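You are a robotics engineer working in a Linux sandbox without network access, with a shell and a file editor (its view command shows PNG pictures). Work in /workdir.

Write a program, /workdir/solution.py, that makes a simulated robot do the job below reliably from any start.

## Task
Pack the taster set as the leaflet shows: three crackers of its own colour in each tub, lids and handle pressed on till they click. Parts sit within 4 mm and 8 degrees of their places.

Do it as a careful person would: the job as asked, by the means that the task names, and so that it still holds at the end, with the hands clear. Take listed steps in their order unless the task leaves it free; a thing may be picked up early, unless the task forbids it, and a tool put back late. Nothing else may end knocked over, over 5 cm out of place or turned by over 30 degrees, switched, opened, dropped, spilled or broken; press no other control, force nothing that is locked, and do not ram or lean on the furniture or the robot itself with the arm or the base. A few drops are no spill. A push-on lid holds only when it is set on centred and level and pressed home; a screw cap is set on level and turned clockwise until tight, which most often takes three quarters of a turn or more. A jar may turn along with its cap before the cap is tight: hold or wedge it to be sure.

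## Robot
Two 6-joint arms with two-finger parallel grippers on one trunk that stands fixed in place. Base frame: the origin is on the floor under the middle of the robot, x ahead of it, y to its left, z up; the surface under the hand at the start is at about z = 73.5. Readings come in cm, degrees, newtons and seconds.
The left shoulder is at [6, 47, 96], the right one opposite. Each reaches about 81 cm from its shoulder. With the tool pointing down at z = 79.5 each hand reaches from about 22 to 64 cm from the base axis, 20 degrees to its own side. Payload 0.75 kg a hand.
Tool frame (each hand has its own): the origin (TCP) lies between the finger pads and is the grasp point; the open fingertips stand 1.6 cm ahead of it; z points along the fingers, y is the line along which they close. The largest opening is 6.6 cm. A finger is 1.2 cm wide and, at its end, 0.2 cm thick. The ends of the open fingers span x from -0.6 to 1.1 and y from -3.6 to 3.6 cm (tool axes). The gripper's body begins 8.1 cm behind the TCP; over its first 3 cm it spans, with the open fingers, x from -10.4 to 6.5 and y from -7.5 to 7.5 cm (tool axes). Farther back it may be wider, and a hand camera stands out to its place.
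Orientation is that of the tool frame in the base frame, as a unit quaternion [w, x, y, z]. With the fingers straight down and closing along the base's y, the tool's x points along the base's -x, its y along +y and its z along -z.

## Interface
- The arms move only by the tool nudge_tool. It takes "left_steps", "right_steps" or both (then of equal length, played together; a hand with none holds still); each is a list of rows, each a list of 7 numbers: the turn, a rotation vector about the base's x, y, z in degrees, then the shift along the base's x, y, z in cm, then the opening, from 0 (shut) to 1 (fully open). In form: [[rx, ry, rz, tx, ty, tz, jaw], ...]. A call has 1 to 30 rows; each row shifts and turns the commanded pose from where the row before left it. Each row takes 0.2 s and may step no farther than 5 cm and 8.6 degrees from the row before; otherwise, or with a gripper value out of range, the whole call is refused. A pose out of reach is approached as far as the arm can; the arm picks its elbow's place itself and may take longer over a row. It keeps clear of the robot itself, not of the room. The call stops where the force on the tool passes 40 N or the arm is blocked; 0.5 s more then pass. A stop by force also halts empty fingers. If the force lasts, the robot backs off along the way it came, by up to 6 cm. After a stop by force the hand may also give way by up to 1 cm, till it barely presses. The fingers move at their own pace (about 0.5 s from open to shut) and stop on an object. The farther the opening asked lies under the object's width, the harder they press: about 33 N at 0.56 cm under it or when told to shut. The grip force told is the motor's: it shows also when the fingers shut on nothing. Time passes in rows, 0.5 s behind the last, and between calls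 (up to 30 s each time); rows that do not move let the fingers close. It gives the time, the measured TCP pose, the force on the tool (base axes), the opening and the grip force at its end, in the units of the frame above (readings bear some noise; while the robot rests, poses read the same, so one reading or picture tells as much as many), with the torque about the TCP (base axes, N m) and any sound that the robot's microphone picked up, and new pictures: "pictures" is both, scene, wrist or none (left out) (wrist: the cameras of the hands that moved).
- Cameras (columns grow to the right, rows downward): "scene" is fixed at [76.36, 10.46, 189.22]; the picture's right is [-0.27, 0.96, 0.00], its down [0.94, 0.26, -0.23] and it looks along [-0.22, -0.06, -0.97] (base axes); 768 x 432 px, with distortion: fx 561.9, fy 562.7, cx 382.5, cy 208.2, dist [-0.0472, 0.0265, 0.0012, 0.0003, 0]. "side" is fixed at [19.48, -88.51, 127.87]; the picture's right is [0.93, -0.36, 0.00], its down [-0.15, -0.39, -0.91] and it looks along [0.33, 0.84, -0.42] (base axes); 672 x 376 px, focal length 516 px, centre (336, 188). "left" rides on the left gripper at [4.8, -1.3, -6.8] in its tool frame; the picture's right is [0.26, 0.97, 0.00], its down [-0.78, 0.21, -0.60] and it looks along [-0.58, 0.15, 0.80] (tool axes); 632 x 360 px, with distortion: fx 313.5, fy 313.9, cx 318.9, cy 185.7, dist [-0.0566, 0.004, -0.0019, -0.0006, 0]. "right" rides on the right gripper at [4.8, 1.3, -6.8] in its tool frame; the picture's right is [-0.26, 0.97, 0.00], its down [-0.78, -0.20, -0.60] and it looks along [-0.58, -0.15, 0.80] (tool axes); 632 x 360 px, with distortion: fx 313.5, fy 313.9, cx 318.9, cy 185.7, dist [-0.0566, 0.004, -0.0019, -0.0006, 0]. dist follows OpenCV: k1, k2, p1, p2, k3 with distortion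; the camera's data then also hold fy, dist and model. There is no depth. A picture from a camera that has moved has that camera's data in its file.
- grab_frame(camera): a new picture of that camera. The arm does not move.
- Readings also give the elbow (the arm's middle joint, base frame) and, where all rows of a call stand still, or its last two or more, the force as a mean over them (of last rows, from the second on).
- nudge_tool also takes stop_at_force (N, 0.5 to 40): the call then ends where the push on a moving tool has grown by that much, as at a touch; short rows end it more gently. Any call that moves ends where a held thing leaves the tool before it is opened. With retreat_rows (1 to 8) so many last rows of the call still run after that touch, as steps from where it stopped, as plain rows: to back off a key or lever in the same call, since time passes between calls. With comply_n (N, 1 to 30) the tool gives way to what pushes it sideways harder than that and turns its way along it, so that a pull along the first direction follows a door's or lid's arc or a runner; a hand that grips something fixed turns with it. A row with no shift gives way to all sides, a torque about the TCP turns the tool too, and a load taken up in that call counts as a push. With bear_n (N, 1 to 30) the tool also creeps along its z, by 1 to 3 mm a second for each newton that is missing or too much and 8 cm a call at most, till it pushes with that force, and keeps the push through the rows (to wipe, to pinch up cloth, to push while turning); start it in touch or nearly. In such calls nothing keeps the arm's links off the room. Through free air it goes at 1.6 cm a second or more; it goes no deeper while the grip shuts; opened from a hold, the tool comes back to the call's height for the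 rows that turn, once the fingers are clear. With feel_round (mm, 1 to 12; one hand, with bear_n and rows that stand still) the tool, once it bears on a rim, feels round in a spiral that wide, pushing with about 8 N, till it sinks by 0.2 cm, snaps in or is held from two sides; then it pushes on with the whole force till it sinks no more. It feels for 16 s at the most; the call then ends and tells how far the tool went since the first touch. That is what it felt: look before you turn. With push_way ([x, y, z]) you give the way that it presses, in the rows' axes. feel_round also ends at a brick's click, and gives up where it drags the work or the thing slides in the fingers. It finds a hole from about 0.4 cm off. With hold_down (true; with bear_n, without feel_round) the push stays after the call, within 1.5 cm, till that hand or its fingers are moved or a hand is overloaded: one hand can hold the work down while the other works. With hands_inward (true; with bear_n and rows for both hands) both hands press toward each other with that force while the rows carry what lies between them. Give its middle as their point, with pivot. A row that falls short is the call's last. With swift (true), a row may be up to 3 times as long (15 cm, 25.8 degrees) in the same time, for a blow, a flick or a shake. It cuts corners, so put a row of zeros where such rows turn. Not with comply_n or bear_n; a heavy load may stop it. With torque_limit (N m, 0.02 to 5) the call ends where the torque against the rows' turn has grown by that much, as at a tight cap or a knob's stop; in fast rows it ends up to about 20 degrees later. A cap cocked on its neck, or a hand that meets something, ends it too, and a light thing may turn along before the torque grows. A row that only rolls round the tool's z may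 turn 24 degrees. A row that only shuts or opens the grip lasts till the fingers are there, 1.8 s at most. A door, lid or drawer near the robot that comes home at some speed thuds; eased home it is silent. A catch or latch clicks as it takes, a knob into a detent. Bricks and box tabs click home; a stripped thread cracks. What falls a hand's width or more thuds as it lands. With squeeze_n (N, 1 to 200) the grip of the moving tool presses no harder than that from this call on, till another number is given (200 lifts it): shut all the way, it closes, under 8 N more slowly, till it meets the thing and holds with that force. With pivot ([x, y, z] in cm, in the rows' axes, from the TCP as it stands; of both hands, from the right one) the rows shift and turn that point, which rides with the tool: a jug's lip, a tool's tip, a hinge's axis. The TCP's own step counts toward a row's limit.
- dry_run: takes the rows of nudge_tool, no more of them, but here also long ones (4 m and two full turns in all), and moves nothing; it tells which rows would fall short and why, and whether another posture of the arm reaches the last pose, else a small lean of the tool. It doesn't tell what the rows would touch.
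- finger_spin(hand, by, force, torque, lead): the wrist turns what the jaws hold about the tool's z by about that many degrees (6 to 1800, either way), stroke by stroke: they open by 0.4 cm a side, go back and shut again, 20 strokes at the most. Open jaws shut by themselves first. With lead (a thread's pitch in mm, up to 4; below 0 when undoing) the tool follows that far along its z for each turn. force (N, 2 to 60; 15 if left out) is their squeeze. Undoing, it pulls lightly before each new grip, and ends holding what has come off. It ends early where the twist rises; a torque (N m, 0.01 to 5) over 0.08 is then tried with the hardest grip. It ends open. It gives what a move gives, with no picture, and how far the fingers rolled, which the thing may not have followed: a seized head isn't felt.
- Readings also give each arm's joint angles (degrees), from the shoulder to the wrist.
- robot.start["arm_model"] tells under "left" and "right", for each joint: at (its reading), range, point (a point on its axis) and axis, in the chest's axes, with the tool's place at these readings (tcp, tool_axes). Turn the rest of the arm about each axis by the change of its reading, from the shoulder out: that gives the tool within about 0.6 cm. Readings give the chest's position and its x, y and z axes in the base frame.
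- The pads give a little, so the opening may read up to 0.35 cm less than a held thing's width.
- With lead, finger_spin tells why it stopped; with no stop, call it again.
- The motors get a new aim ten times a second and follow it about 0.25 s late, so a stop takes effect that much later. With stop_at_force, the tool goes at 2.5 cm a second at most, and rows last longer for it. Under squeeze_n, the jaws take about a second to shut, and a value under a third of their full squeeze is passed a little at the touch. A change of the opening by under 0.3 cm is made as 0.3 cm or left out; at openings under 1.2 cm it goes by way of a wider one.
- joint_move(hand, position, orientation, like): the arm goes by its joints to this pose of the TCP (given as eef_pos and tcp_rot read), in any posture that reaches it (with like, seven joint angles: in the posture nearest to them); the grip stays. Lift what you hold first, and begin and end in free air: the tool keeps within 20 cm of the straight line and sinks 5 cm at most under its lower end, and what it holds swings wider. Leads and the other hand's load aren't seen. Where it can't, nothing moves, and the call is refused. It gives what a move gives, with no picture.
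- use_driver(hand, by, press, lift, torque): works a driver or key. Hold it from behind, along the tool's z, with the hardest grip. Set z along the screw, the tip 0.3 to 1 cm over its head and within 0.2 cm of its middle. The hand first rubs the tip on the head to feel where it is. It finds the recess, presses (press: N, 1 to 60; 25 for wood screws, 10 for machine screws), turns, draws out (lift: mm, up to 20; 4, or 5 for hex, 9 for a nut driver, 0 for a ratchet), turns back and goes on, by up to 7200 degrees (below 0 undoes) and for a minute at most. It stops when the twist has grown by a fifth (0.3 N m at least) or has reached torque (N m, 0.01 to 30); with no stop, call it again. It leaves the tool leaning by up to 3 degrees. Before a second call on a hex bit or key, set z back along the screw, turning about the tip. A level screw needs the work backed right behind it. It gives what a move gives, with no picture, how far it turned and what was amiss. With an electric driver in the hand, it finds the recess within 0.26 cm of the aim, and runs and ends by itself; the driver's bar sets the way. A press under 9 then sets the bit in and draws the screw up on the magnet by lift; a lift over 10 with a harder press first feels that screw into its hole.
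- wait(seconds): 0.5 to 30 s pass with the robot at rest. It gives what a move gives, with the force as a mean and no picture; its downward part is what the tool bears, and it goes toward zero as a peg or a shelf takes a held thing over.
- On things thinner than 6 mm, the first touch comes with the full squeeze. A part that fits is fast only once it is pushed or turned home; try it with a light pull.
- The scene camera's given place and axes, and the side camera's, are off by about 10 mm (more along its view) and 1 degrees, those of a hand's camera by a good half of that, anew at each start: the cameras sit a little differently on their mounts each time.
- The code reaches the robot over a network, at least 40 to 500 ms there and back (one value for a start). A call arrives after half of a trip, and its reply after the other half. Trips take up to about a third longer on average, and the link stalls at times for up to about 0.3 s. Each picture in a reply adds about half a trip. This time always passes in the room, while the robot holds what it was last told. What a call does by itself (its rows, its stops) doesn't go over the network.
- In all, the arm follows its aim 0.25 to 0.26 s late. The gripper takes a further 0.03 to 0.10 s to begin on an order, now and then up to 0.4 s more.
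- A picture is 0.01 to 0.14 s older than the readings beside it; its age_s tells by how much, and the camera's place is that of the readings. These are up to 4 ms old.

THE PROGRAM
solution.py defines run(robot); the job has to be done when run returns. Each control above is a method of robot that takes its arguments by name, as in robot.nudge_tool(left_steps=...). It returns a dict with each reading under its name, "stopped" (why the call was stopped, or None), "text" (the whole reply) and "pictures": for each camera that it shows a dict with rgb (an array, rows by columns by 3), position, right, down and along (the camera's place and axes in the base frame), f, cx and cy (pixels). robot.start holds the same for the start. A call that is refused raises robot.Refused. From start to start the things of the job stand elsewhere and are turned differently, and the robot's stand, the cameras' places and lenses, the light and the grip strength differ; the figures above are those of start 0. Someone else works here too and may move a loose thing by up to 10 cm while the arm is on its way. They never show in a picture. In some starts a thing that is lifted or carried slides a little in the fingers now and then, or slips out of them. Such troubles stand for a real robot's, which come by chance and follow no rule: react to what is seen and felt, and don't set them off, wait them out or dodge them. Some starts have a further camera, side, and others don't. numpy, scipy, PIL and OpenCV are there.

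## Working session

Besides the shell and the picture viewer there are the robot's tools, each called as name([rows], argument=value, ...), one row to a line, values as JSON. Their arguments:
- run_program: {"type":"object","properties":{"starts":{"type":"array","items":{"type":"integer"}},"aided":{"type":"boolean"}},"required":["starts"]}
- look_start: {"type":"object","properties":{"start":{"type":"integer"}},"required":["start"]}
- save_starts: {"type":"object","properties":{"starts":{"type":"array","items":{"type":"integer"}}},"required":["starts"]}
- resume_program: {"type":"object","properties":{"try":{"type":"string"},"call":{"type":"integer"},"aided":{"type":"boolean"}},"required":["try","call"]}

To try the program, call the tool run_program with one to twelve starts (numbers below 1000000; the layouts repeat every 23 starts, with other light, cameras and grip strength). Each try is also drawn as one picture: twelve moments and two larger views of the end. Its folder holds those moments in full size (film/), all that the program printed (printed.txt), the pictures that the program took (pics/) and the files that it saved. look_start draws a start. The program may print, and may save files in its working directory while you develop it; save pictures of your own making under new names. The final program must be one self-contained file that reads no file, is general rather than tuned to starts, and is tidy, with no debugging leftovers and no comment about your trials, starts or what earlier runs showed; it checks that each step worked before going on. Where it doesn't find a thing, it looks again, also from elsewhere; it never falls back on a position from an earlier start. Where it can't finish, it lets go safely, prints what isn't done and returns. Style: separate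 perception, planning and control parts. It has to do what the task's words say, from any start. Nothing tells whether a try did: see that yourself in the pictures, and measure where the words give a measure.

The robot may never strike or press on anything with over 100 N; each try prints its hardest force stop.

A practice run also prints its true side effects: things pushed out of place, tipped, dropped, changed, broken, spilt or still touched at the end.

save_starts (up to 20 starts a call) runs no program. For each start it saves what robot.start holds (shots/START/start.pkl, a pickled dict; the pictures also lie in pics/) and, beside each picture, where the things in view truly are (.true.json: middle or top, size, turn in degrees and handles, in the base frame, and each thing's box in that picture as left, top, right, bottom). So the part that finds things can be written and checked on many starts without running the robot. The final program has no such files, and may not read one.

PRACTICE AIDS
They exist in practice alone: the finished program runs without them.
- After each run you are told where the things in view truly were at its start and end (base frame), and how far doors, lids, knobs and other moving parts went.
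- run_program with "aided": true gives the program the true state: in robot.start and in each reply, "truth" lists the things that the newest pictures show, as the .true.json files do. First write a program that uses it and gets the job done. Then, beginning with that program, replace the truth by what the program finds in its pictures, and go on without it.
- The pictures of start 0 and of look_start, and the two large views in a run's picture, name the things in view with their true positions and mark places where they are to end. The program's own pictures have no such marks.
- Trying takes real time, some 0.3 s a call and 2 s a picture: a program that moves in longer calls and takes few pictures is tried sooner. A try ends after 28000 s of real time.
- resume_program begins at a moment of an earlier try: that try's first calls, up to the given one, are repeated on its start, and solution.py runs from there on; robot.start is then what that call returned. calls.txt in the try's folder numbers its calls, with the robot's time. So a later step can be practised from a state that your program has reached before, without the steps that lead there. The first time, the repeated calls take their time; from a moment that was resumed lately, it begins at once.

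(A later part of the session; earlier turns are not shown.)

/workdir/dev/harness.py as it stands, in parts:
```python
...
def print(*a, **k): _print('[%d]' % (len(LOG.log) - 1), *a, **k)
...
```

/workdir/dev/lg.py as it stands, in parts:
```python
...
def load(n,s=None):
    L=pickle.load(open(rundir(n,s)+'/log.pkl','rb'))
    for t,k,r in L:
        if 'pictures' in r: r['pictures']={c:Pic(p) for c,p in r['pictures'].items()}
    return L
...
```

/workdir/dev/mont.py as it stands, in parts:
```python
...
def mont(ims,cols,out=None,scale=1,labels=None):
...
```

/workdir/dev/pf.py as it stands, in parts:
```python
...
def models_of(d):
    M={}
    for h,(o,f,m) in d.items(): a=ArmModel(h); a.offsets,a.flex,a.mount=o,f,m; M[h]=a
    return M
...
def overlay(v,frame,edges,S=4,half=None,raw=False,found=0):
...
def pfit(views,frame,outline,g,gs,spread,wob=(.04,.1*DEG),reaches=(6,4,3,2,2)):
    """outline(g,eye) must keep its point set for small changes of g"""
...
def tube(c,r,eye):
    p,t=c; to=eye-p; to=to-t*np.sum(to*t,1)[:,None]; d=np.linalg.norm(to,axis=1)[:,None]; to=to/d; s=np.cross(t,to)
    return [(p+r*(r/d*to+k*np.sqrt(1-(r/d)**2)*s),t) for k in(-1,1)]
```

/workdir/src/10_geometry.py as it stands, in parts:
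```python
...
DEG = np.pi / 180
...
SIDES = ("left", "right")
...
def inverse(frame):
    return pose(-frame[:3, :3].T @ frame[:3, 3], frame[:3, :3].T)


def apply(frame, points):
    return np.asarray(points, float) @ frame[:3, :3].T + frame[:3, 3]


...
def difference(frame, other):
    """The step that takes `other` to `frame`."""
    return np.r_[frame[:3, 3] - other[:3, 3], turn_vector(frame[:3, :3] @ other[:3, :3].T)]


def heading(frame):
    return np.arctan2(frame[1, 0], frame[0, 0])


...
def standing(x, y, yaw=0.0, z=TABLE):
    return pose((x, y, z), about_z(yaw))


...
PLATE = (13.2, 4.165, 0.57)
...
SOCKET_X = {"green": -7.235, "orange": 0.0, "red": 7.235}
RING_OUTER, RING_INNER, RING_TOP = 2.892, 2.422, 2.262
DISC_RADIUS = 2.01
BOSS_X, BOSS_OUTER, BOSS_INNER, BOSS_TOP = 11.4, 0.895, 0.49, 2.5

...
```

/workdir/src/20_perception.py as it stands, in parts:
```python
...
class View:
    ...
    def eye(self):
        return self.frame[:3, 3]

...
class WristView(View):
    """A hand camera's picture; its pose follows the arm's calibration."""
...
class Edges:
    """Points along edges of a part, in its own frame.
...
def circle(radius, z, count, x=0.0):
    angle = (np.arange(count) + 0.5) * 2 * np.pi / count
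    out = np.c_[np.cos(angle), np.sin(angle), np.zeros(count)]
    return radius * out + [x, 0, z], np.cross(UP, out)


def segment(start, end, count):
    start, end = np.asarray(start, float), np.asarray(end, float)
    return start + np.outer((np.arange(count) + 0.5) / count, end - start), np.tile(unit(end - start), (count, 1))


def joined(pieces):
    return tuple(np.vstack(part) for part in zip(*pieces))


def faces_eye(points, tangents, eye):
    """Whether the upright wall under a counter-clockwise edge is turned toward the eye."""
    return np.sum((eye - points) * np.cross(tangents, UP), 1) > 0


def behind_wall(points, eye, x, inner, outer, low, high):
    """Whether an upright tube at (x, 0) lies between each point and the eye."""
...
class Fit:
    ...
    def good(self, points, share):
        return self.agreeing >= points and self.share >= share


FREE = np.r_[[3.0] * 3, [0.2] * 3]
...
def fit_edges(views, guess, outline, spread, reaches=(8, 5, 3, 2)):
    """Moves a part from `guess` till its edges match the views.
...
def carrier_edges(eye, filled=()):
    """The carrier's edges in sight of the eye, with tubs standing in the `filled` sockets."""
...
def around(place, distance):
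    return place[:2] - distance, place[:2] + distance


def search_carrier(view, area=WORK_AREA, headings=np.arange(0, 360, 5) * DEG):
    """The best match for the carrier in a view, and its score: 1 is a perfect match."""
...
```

View /workdir/v/a.png

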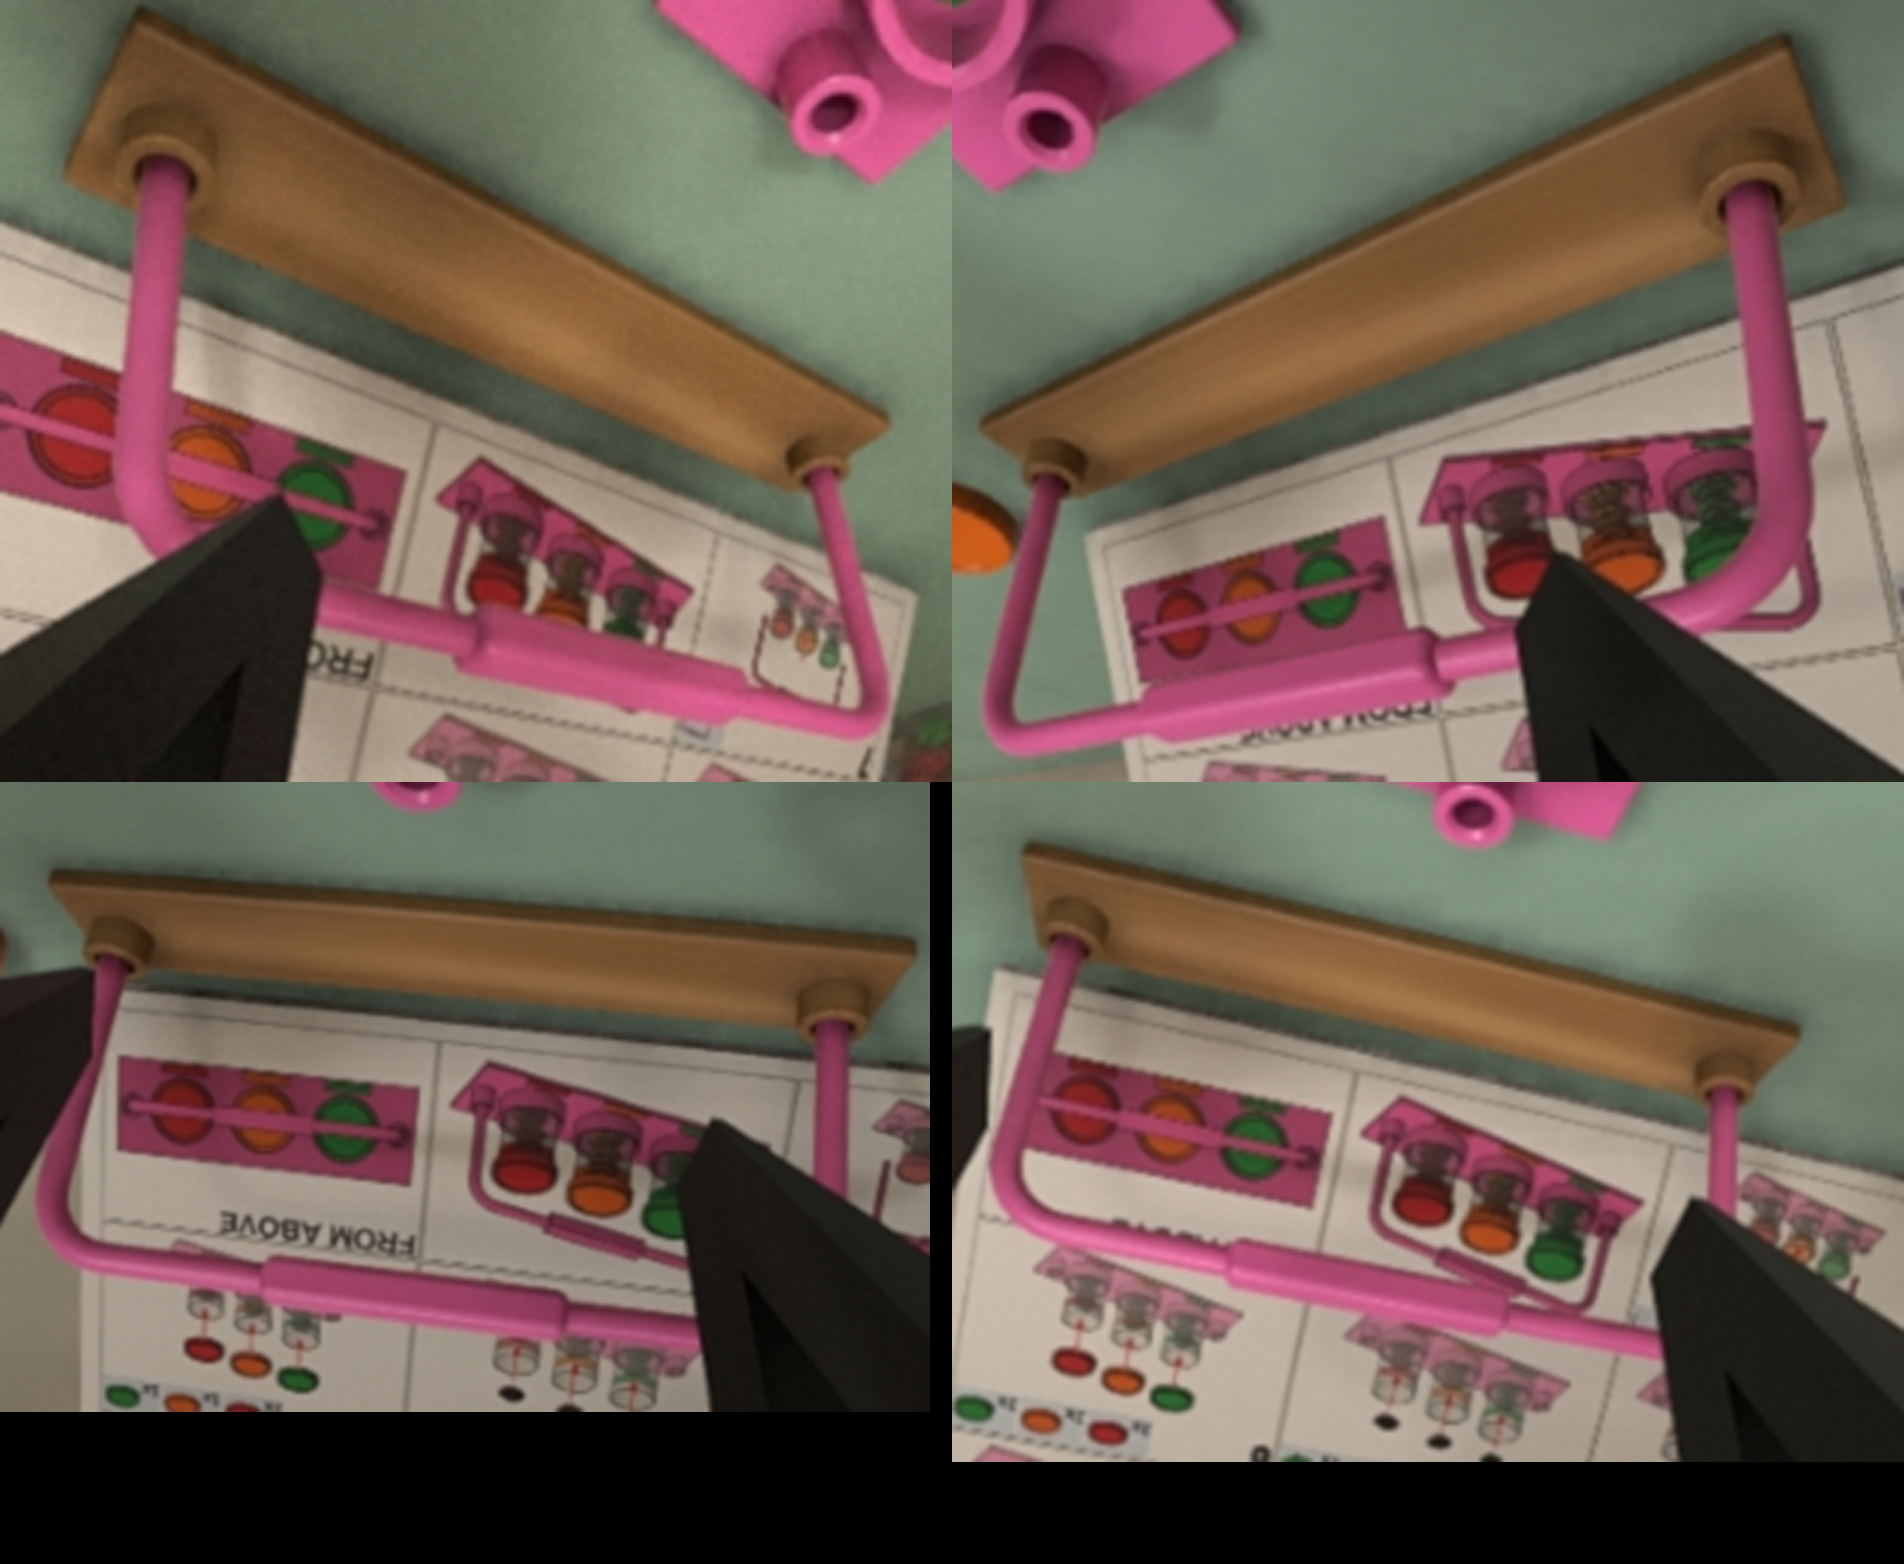

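```bash
cd /workdir; cat > dev/t5.py <<'E'
from pf import *
L=load(11); M=models_of(pickle.load(open('dev/m11.pkl','rb')))
V={j:WristView(L[j][2],M['right' if j<32 else 'left']) for j in (28,29,30,31,33,34,35,36)}
def out(g,eye):
    X,r,H,R,gl,gw,gh,SL,SW,ST,SB=g
    E=[]
    def add(c):
        for p,t in tube(c,r,eye):
            for i in range(0,len(p),4): E.append(Edges(p[i:i+4],t[i:i+4],tint='pink',inside=c[0][i:i+4].mean(0)))
    a=(np.arange(8)+.5)/8*np.pi/2
    for s in(-1,1):
        add(segment((s*X,0,2.6),(s*X,0,H-R),20)); add(segment((s*(X-R),0,H),(s*(gl+.5),0,H),12))
        add((np.c_[s*(X-R+R*np.cos(a)),0*a,H-R+R*np.sin(a)],np.c_[-s*np.sin(a),0*a,np.cos(a)]))
    sy=np.sign(eye[1])
    for y,z in((sy*gw,H-gh),(-sy*gw,H+gh)): E.append(Edges(*segment((-gl+.4,y,z),(gl-.4,y,z),20),tint='pink',inside=(0,0,H)))
    C=[(-SL,-SW),(SL,-SW),(SL,SW),(-SL,SW)]
    for k in range(4):
        p,t=segment(C[k]+(ST,),C[(k+1)%4]+(ST,),(40,10)[k%2]); 
        if faces_eye(p,t,eye)[0]: p[:,2]=SB
        E.append(Edges(p,t,tint='orange',inside=(0,0,.3)))
    return E
T=standing(67.4,3.4,np.pi/2)
g0=[11.9,.5,13.4,2.2,4.2,.7,.7,13.8,2.5,.6,.2]
vs=list(V.values())
g,F=pfit(vs,T,out,g0,[.5,.1,1,.5,.01,.2,.2,.5,.5,.3,.3],np.r_[1,1,.01,2*DEG,2*DEG,3*DEG],reaches=(14,12,10,8,6,4,3,2,2))
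print(F[0][:3,3],heading(F[0])/DEG)
mont([overlay(v,f,out(g,apply(inverse(f),v.eye)),3) for v,f in list(zip(vs,F))[2::1][:6]],2,'v/a.png',1,['']*6)
E
python dev/t5.py
```

```text
n 1821 med 0.12 g [11.855, 0.457, 11.993, 2.277, 4.2, 0.555, 0.623, 13.484, 2.428, 0.653, 0.009] +- [0.01 0.   0.02 0.04 0.01 0.04 0.02 0.02 0.03 0.04 0.05] D [-0.04 -0.02 -0.    0.04 -0.06 -0.01]
[[ 0.03  0.07  0.04  0.06 -0.02 -0.04]
 [-0.    0.   -0.04  0.08 -0.02 -0.03]
 [-0.01  0.02 -0.03  0.06 -0.   -0.02]
 [ 0.05 -0.02 -0.02  0.08 -0.01 -0.06]
 [-0.   -0.01  0.02 -0.07  0.01  0.04]
 [ 0.01 -0.03  0.02 -0.08  0.01  0.04]
 [-0.06 -0.03 -0.01 -0.08 -0.01  0.01]
 [-0.01  0.01  0.01 -0.04  0.04  0.06]]
[67.4   3.44 73.54] 89.9490991299985
```

View /workdir/v/a.png

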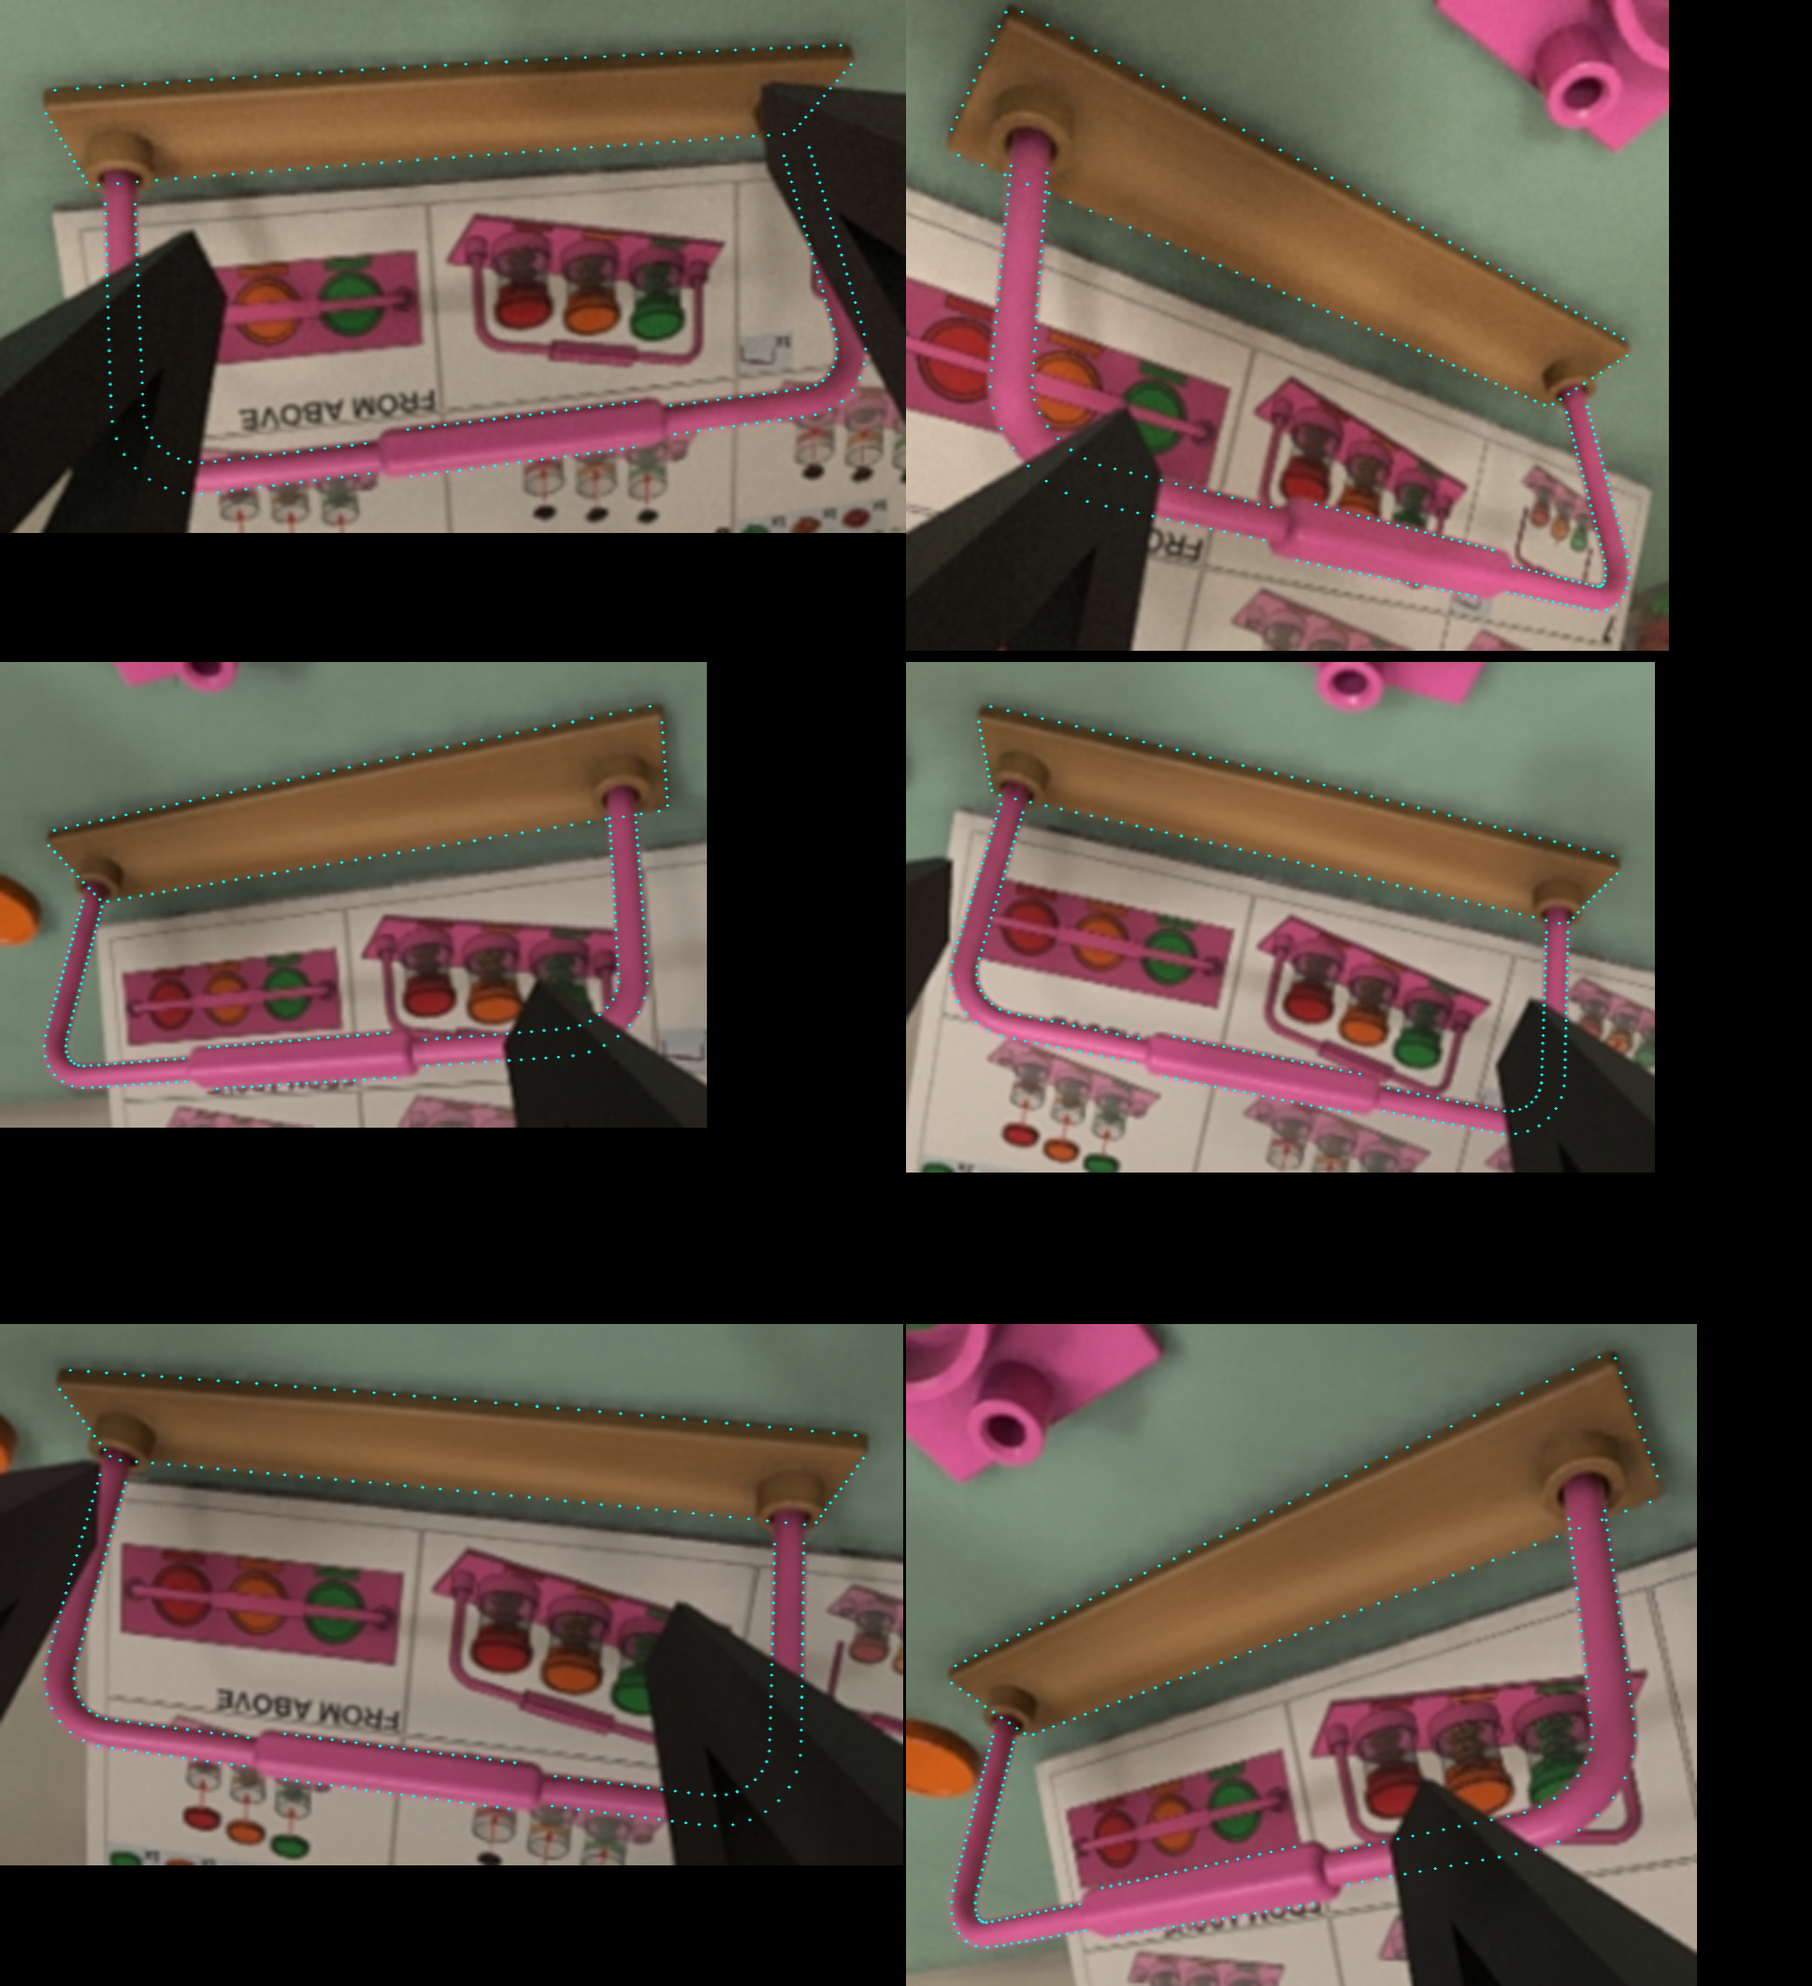

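```bash
cd /workdir; cat > dev/t6.py <<'E'
from pf import *
L=load(11); M=models_of(pickle.load(open('dev/m11.pkl','rb')))
V={j:WristView(L[j][2],M['right' if 9<j<32 else 'left']) for j in (4,5,7,10,11,13,23,24,30,31,36)}
c=standing(45.5,3.5,179.3*DEG)
ims=[]
for j in (4,7,10,13):
    v=V[j]; g,sc=search_carrier(v,around(c[:3,3],6),heading(c)+np.arange(-9,10,3)*DEG); f=fit_edges([v],g,carrier_edges,FREE,(12,8,5,3,2,2)); print(f.frame[:3,3])
    ims.append(overlay(v,f.frame,carrier_edges(apply(inverse(f.frame),v.eye)),4))
mont(ims,2,'v/a.png',1,['']*6)
E
python dev/t6.py
```

```text
[45.25  3.37 73.56]
[45.25  3.29 73.54]
[45.25  3.26 73.53]
[45.3   3.33 73.54]
```

View /workdir/v/a.png

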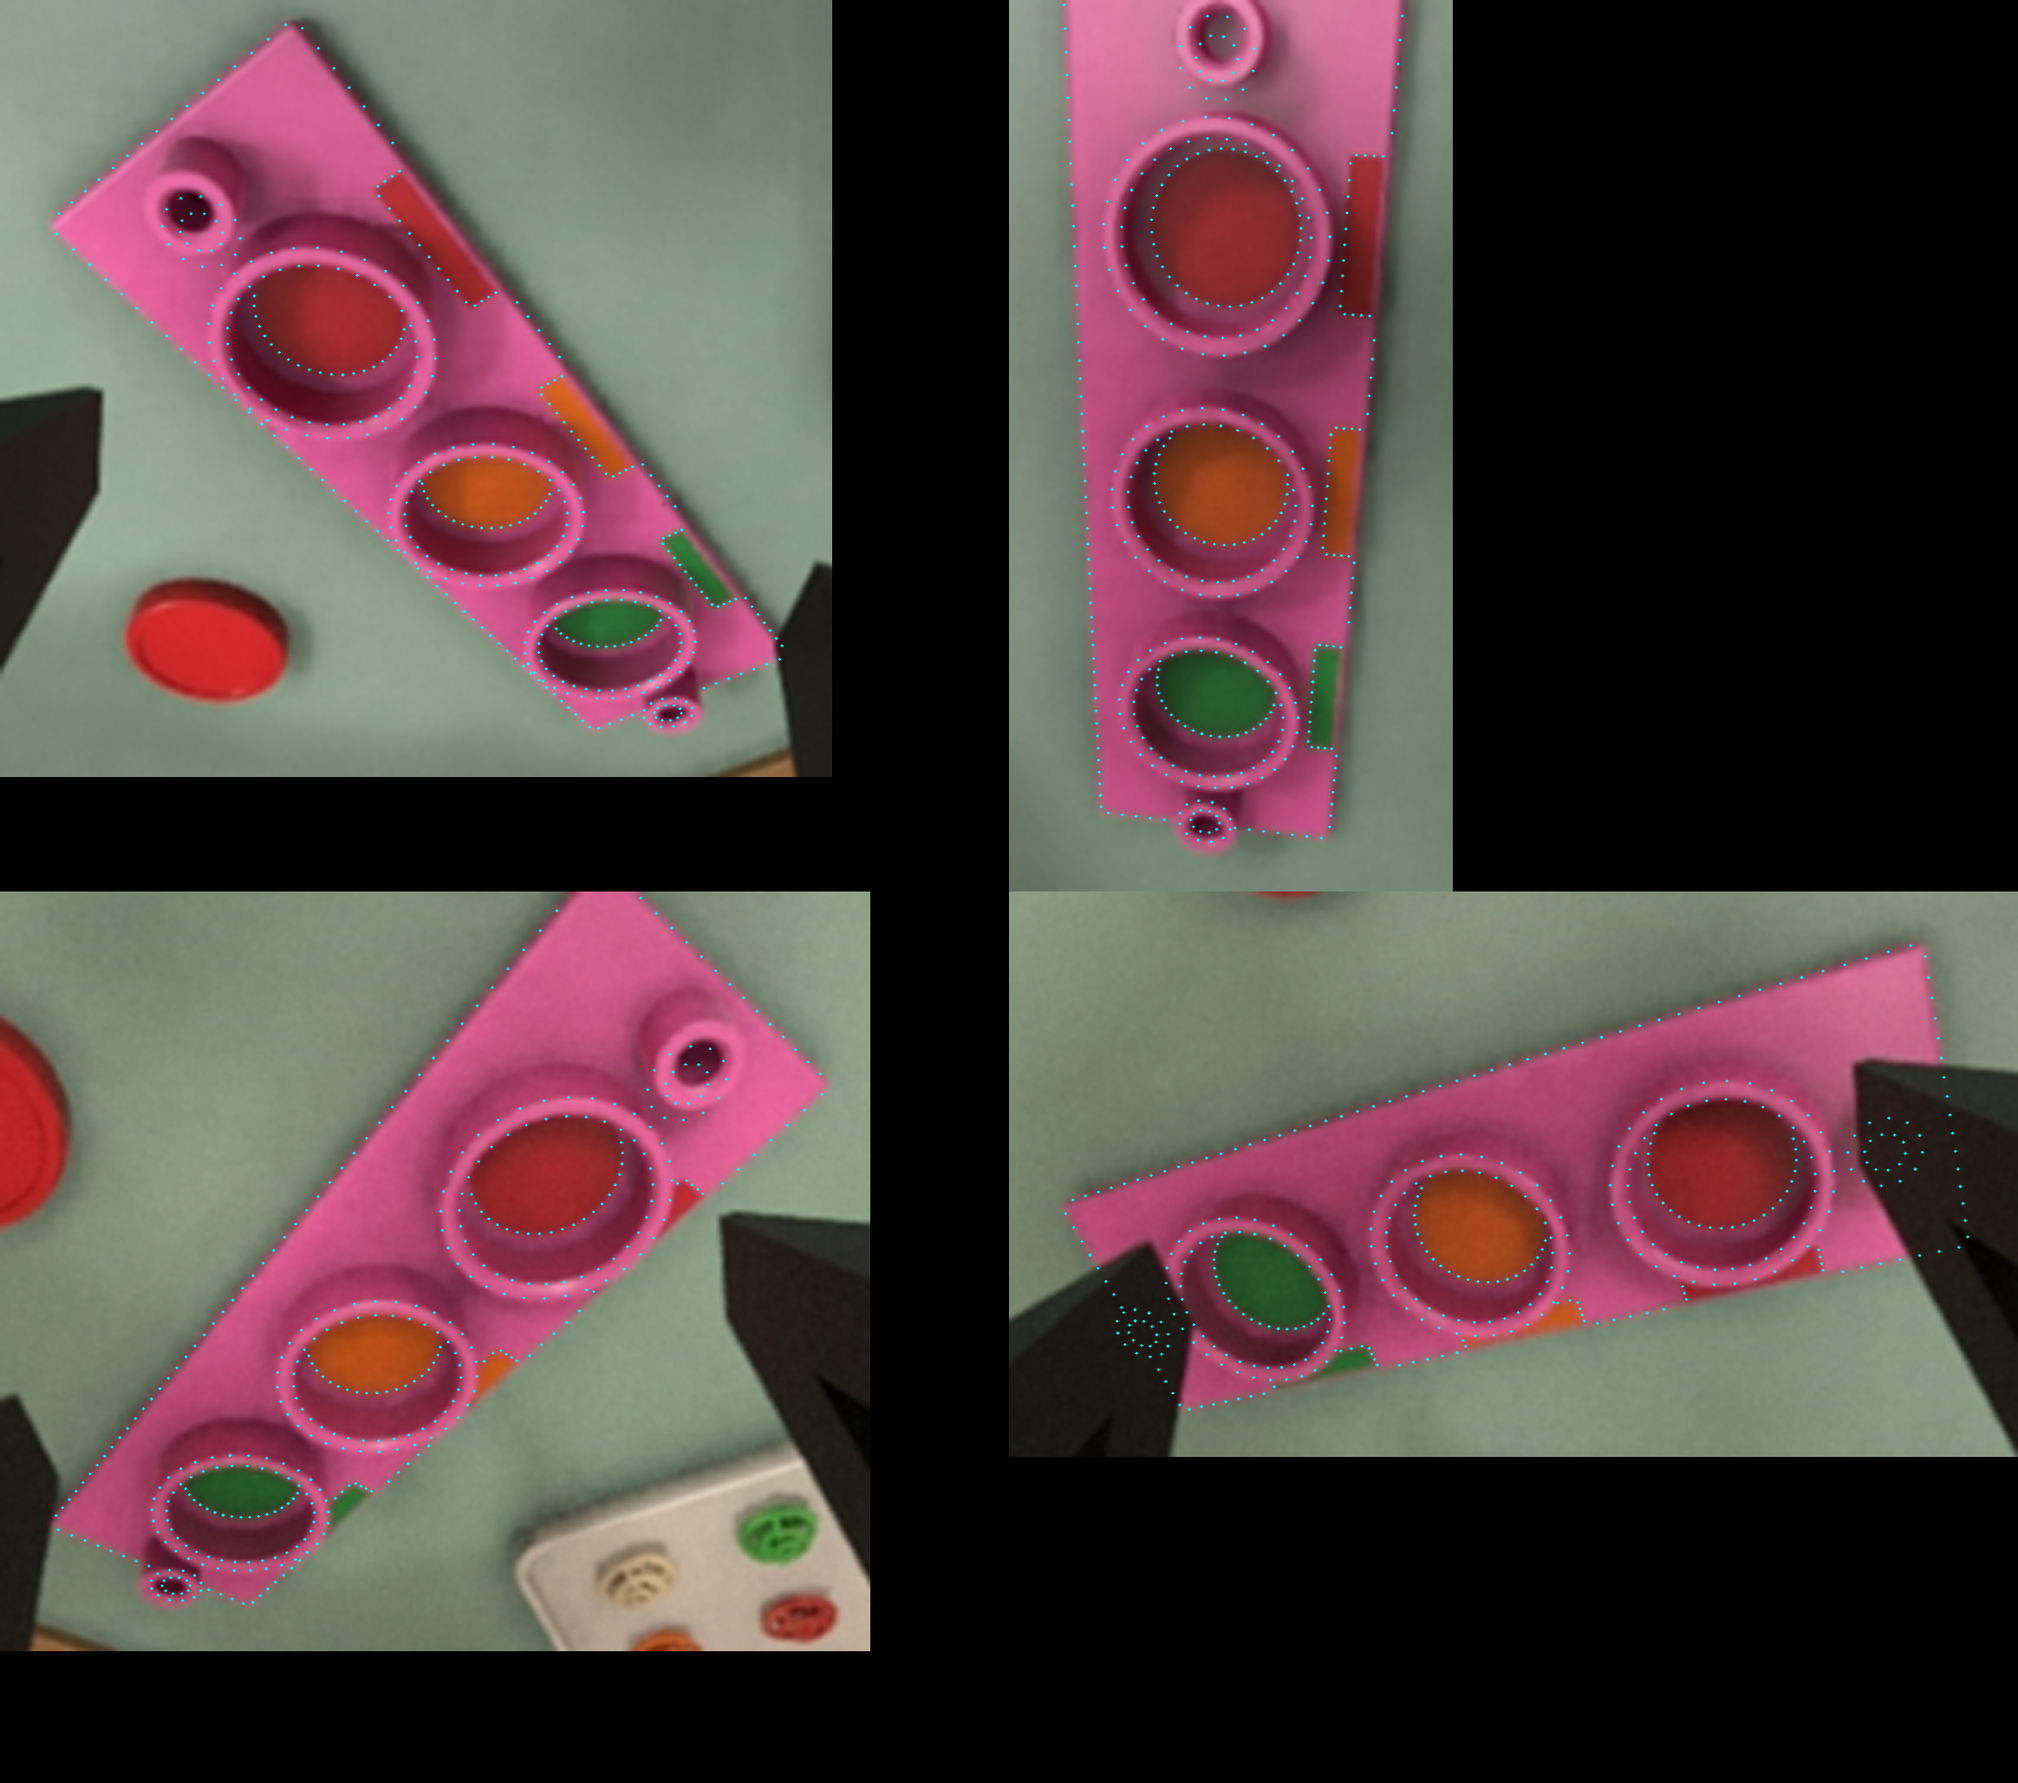

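```bash
cd /workdir; sed -i 's/= 11.4, 0.895, 0.49, 2.5/= 11.85, 0.95, 0.52, 2.5/' src/10_geometry.py; cat > dev/t6.py <<'E'
from pf import *
import pf
L=load(11); M=models_of(pickle.load(open('dev/m11.pkl','rb')))
V=[WristView(L[j][2],M['right' if 9<j<32 else 'left']) for j in (4,5,6,7,8,10,11,12,13,14,23,24,25)]
L=load(5,15); V+=[WristView(r,M[h]) for t,k,r in L[::2] if t=='cal' for h in SIDES if h in r.get('pictures',{})]
c=standing(45.27,3.32,179.6*DEG)
def out(g,eye):
    Lx,W,T,ro,ri,h,disc,bx,bo,bi,bh,px,py,pitch,zb=g; L0=PLATE
    E=[]; C=[(-Lx,-W),(Lx,-W),(Lx,W),(-Lx,W)]; C0=[(np.sign(a)*L0[0],np.sign(b)*L0[1]) for a,b in C]
    def vis(P):
        hid=np.zeros(len(P),bool)
        for x in SOCKET_X.values(): hid|=behind_wall(P,eye,x,RING_INNER-.1,RING_OUTER+.1,L0[2],RING_TOP-.01)
        for x in(-BOSS_X,BOSS_X): hid|=behind_wall(P,eye,x,0,BOSS_OUTER+.1,L0[2],BOSS_TOP-.01)
        return ~hid
    for k in range(4):
        p,t=segment(C[k]+(T,),C[(k+1)%4]+(T,),(50,16)[k%2]); p0,_=segment(C0[k]+(L0[2],),C0[(k+1)%4]+(L0[2],),len(p)); n=faces_eye(p0,t,eye); p[n,2]=zb
        pa=(k==0)&(np.abs((p0[:,0]+3.6)%7.2-3.6)<2.2)&(np.abs(p0[:,0])<10); E.append(Edges(p,t,~pa&vis(p0),'pink'))
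    def det(T,ro,ri,h,disc,bx,bo,bi,bh,px,py,pitch):
        P=[]
        for x in(-pitch,0,pitch): P+=[circle(ro,h,32,x),segment((x-1.9,-py,T),(x+1.9,-py,T),10)]+[segment((x+e,-3.25,T),(x+e,-4.,T),4) for e in(-px,px)]+[circle(ri,h,32,x),circle(disc,T,40,x)]
        for x in(-bx,bx): P+=[circle(bo,bh,16,x),circle(bi,bh,12,x)]
        return joined(P)
    E.append(Edges(*det(*g[2:14]),vis(det(*g0[2:14])[0])))
    return E
g0=[*PLATE,RING_OUTER,RING_INNER,RING_TOP,DISC_RADIUS,BOSS_X,BOSS_OUTER,BOSS_INNER,BOSS_TOP,2.01,3.18,7.235,.23]
vs=[]
for v in V:
    f=fit_edges([v],c,carrier_edges,FREE,(12,8,5,3,2,2))
    if f.good(200,.75): print(difference(f.frame,c)*np.r_[1,1,1,[57.3]*3],f.agreeing); vs.append(v); v.frame=c@inverse(f.frame)@v.frame
gs=np.full(15,.2); gs[0]=gs[2]=1e-4
g,F=pfit(vs,c,out,g0,gs,np.r_[1,1,1,[1*DEG]*3],wob=(.3,1*DEG),reaches=(3,3,2,2,2))
mont([overlay(v,f,out(g,apply(inverse(f),v.eye)),4) for v,f in list(zip(vs,F))[0:8:5]],2,'v/a.png',1,['']*6)
E
python dev/t6.py
```

```text
[-0.03  0.05  0.06  0.53  0.22 -1.11] 400
[-0.06  0.05  0.12  0.15  0.23 -1.08] 422
[ 0.06  0.02 -0.02  0.53  0.04 -0.98] 317
[-0.01 -0.04  0.02 -0.11  0.17 -1.  ] 400
[-0.08  0.09  0.09  0.65  0.37 -1.24] 322
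[-0.01 -0.05  0.02 -0.06  0.24 -0.83] 371
[ 0.04  0.01 -0.01 -0.04 -0.01 -1.  ] 324
[-0.09 -0.03  0.08  0.17  0.35 -0.82] 396
[ 0.03  0.01  0.04  0.41 -0.   -0.71] 323
[ 0.01  0.02  0.01 -0.12  0.19 -0.9 ] 353
[-0.04 -0.07 -0.01 -0.19  0.25 -0.7 ] 215
[ 0.04 -0.12  0.08 -0.09  0.23 -0.45] 235
[ 0.01 -0.05  0.07  0.18  0.1  -1.06] 346
[ 0.02 -0.11  0.09 -0.25  0.04 -0.8 ] 311
[-0.03 -0.11  0.04 -0.1   0.24 -0.76] 341
[-0.1  -0.01 -0.   -0.02  0.16 -0.82] 346
[-0.1  -0.05  0.03 -0.16  0.15 -0.77] 330
[ 0.12 -0.05  0.09 -0.01 -0.32 -1.25] 215
[ 0.14 -0.17  0.07 -0.19  0.18 -1.09] 225
[-0.11 -0.03  0.02 -0.29  0.17 -0.7 ] 309
[-0.02 -0.05  0.03 -0.05  0.14 -0.86] 375
[-0.06 -0.04  0.01  0.52  0.32 -0.85] 310
[-0.1  -0.05  0.09 -0.09  0.38 -1.02] 327
[-0.05  0.01  0.02  0.58  0.05 -1.1 ] 331
[-0.01  0.01  0.02  0.41 -0.05 -1.02] 282
[ 0.03 -0.04  0.02  0.43 -0.23 -0.81] 220
[-0.02  0.03  0.1   0.5   0.11 -1.15] 371
[-0.06  0.07  0.06  0.64  0.19 -1.05] 357
[-0.04  0.03  0.07  0.49  0.19 -1.14] 388
[-0.08 -0.03  0.09 -0.21  0.32 -1.05] 378
[ 0.02 -0.09  0.01  1.22  0.02 -1.1 ] 202
[-0.07 -0.07  0.07 -0.24  0.24 -0.99] 342
[-0.01 -0.01  0.06  0.31 -0.02 -0.92] 283
n 11778 med 0.23 g [13.2, 4.16, 0.57, 2.896, 2.414, 2.273, 2.001, 11.849, 1.034, 0.52, 2.31, 2.002, 3.183, 7.23, 0.223] +- [0.   0.   0.   0.   0.   0.01 0.   0.01 0.   0.01 0.01 0.01 0.01 0.   0.01] D [ 0.    0.    0.    0.03 -0.04 -0.01]
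[[ 0.   -0.01 -0.01 -0.14 -0.02  0.03]
 [-0.   -0.    0.   -0.07  0.02  0.  ]
 [-0.    0.01  0.01 -0.1  -0.04  0.1 ]
 [-0.01 -0.    0.02 -0.01  0.    0.01]
 [ 0.01 -0.01 -0.01 -0.15 -0.05  0.09]
 [-0.   -0.    0.    0.05 -0.03 -0.05]
 [-0.   -0.01  0.01  0.05  0.   -0.02]
 [-0.   -0.    0.    0.05 -0.    0.01]
 [-0.01 -0.01  0.01  0.06  0.03  0.01]
 [ 0.03  0.02 -0.03  0.11 -0.11 -0.09]
 [-0.   -0.    0.    0.06 -0.05 -0.03]
 [ 0.   -0.   -0.    0.12 -0.05 -0.15]
 [-0.01 -0.    0.01 -0.02  0.04  0.  ]
 [ 0.    0.   -0.01  0.12  0.02 -0.03]
 [ 0.   -0.   -0.    0.1   0.01 -0.02]
 [-0.   -0.   -0.    0.04  0.04  0.  ]
 [ 0.01  0.01 -0.02  0.11 -0.01 -0.03]
 [-0.    0.01 -0.01  0.12  0.01 -0.01]
 [-0.    0.   -0.01  0.14  0.   -0.04]
 [ 0.02  0.01 -0.01  0.13 -0.08 -0.06]
 [-0.   -0.    0.    0.04 -0.   -0.01]
 [-0.01 -0.    0.01 -0.03  0.03  0.01]
 [-0.01 -0.    0.01 -0.03  0.05  0.01]
 [-0.   -0.    0.   -0.11  0.02  0.02]
 [-0.    0.    0.01 -0.06  0.03 -0.  ]
 [ 0.   -0.    0.   -0.05  0.05  0.02]
 [-0.   -0.    0.   -0.09 -0.02  0.05]
 [ 0.   -0.01 -0.01 -0.13 -0.    0.03]
 [ 0.   -0.01 -0.   -0.12 -0.01  0.05]
 [-0.01 -0.    0.01 -0.04  0.04  0.01]
 [ 0.01  0.04  0.   -0.06 -0.01  0.06]
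 [-0.01 -0.    0.01 -0.03  0.02  0.01]
 [-0.   -0.    0.   -0.04  0.03  0.04]]
```

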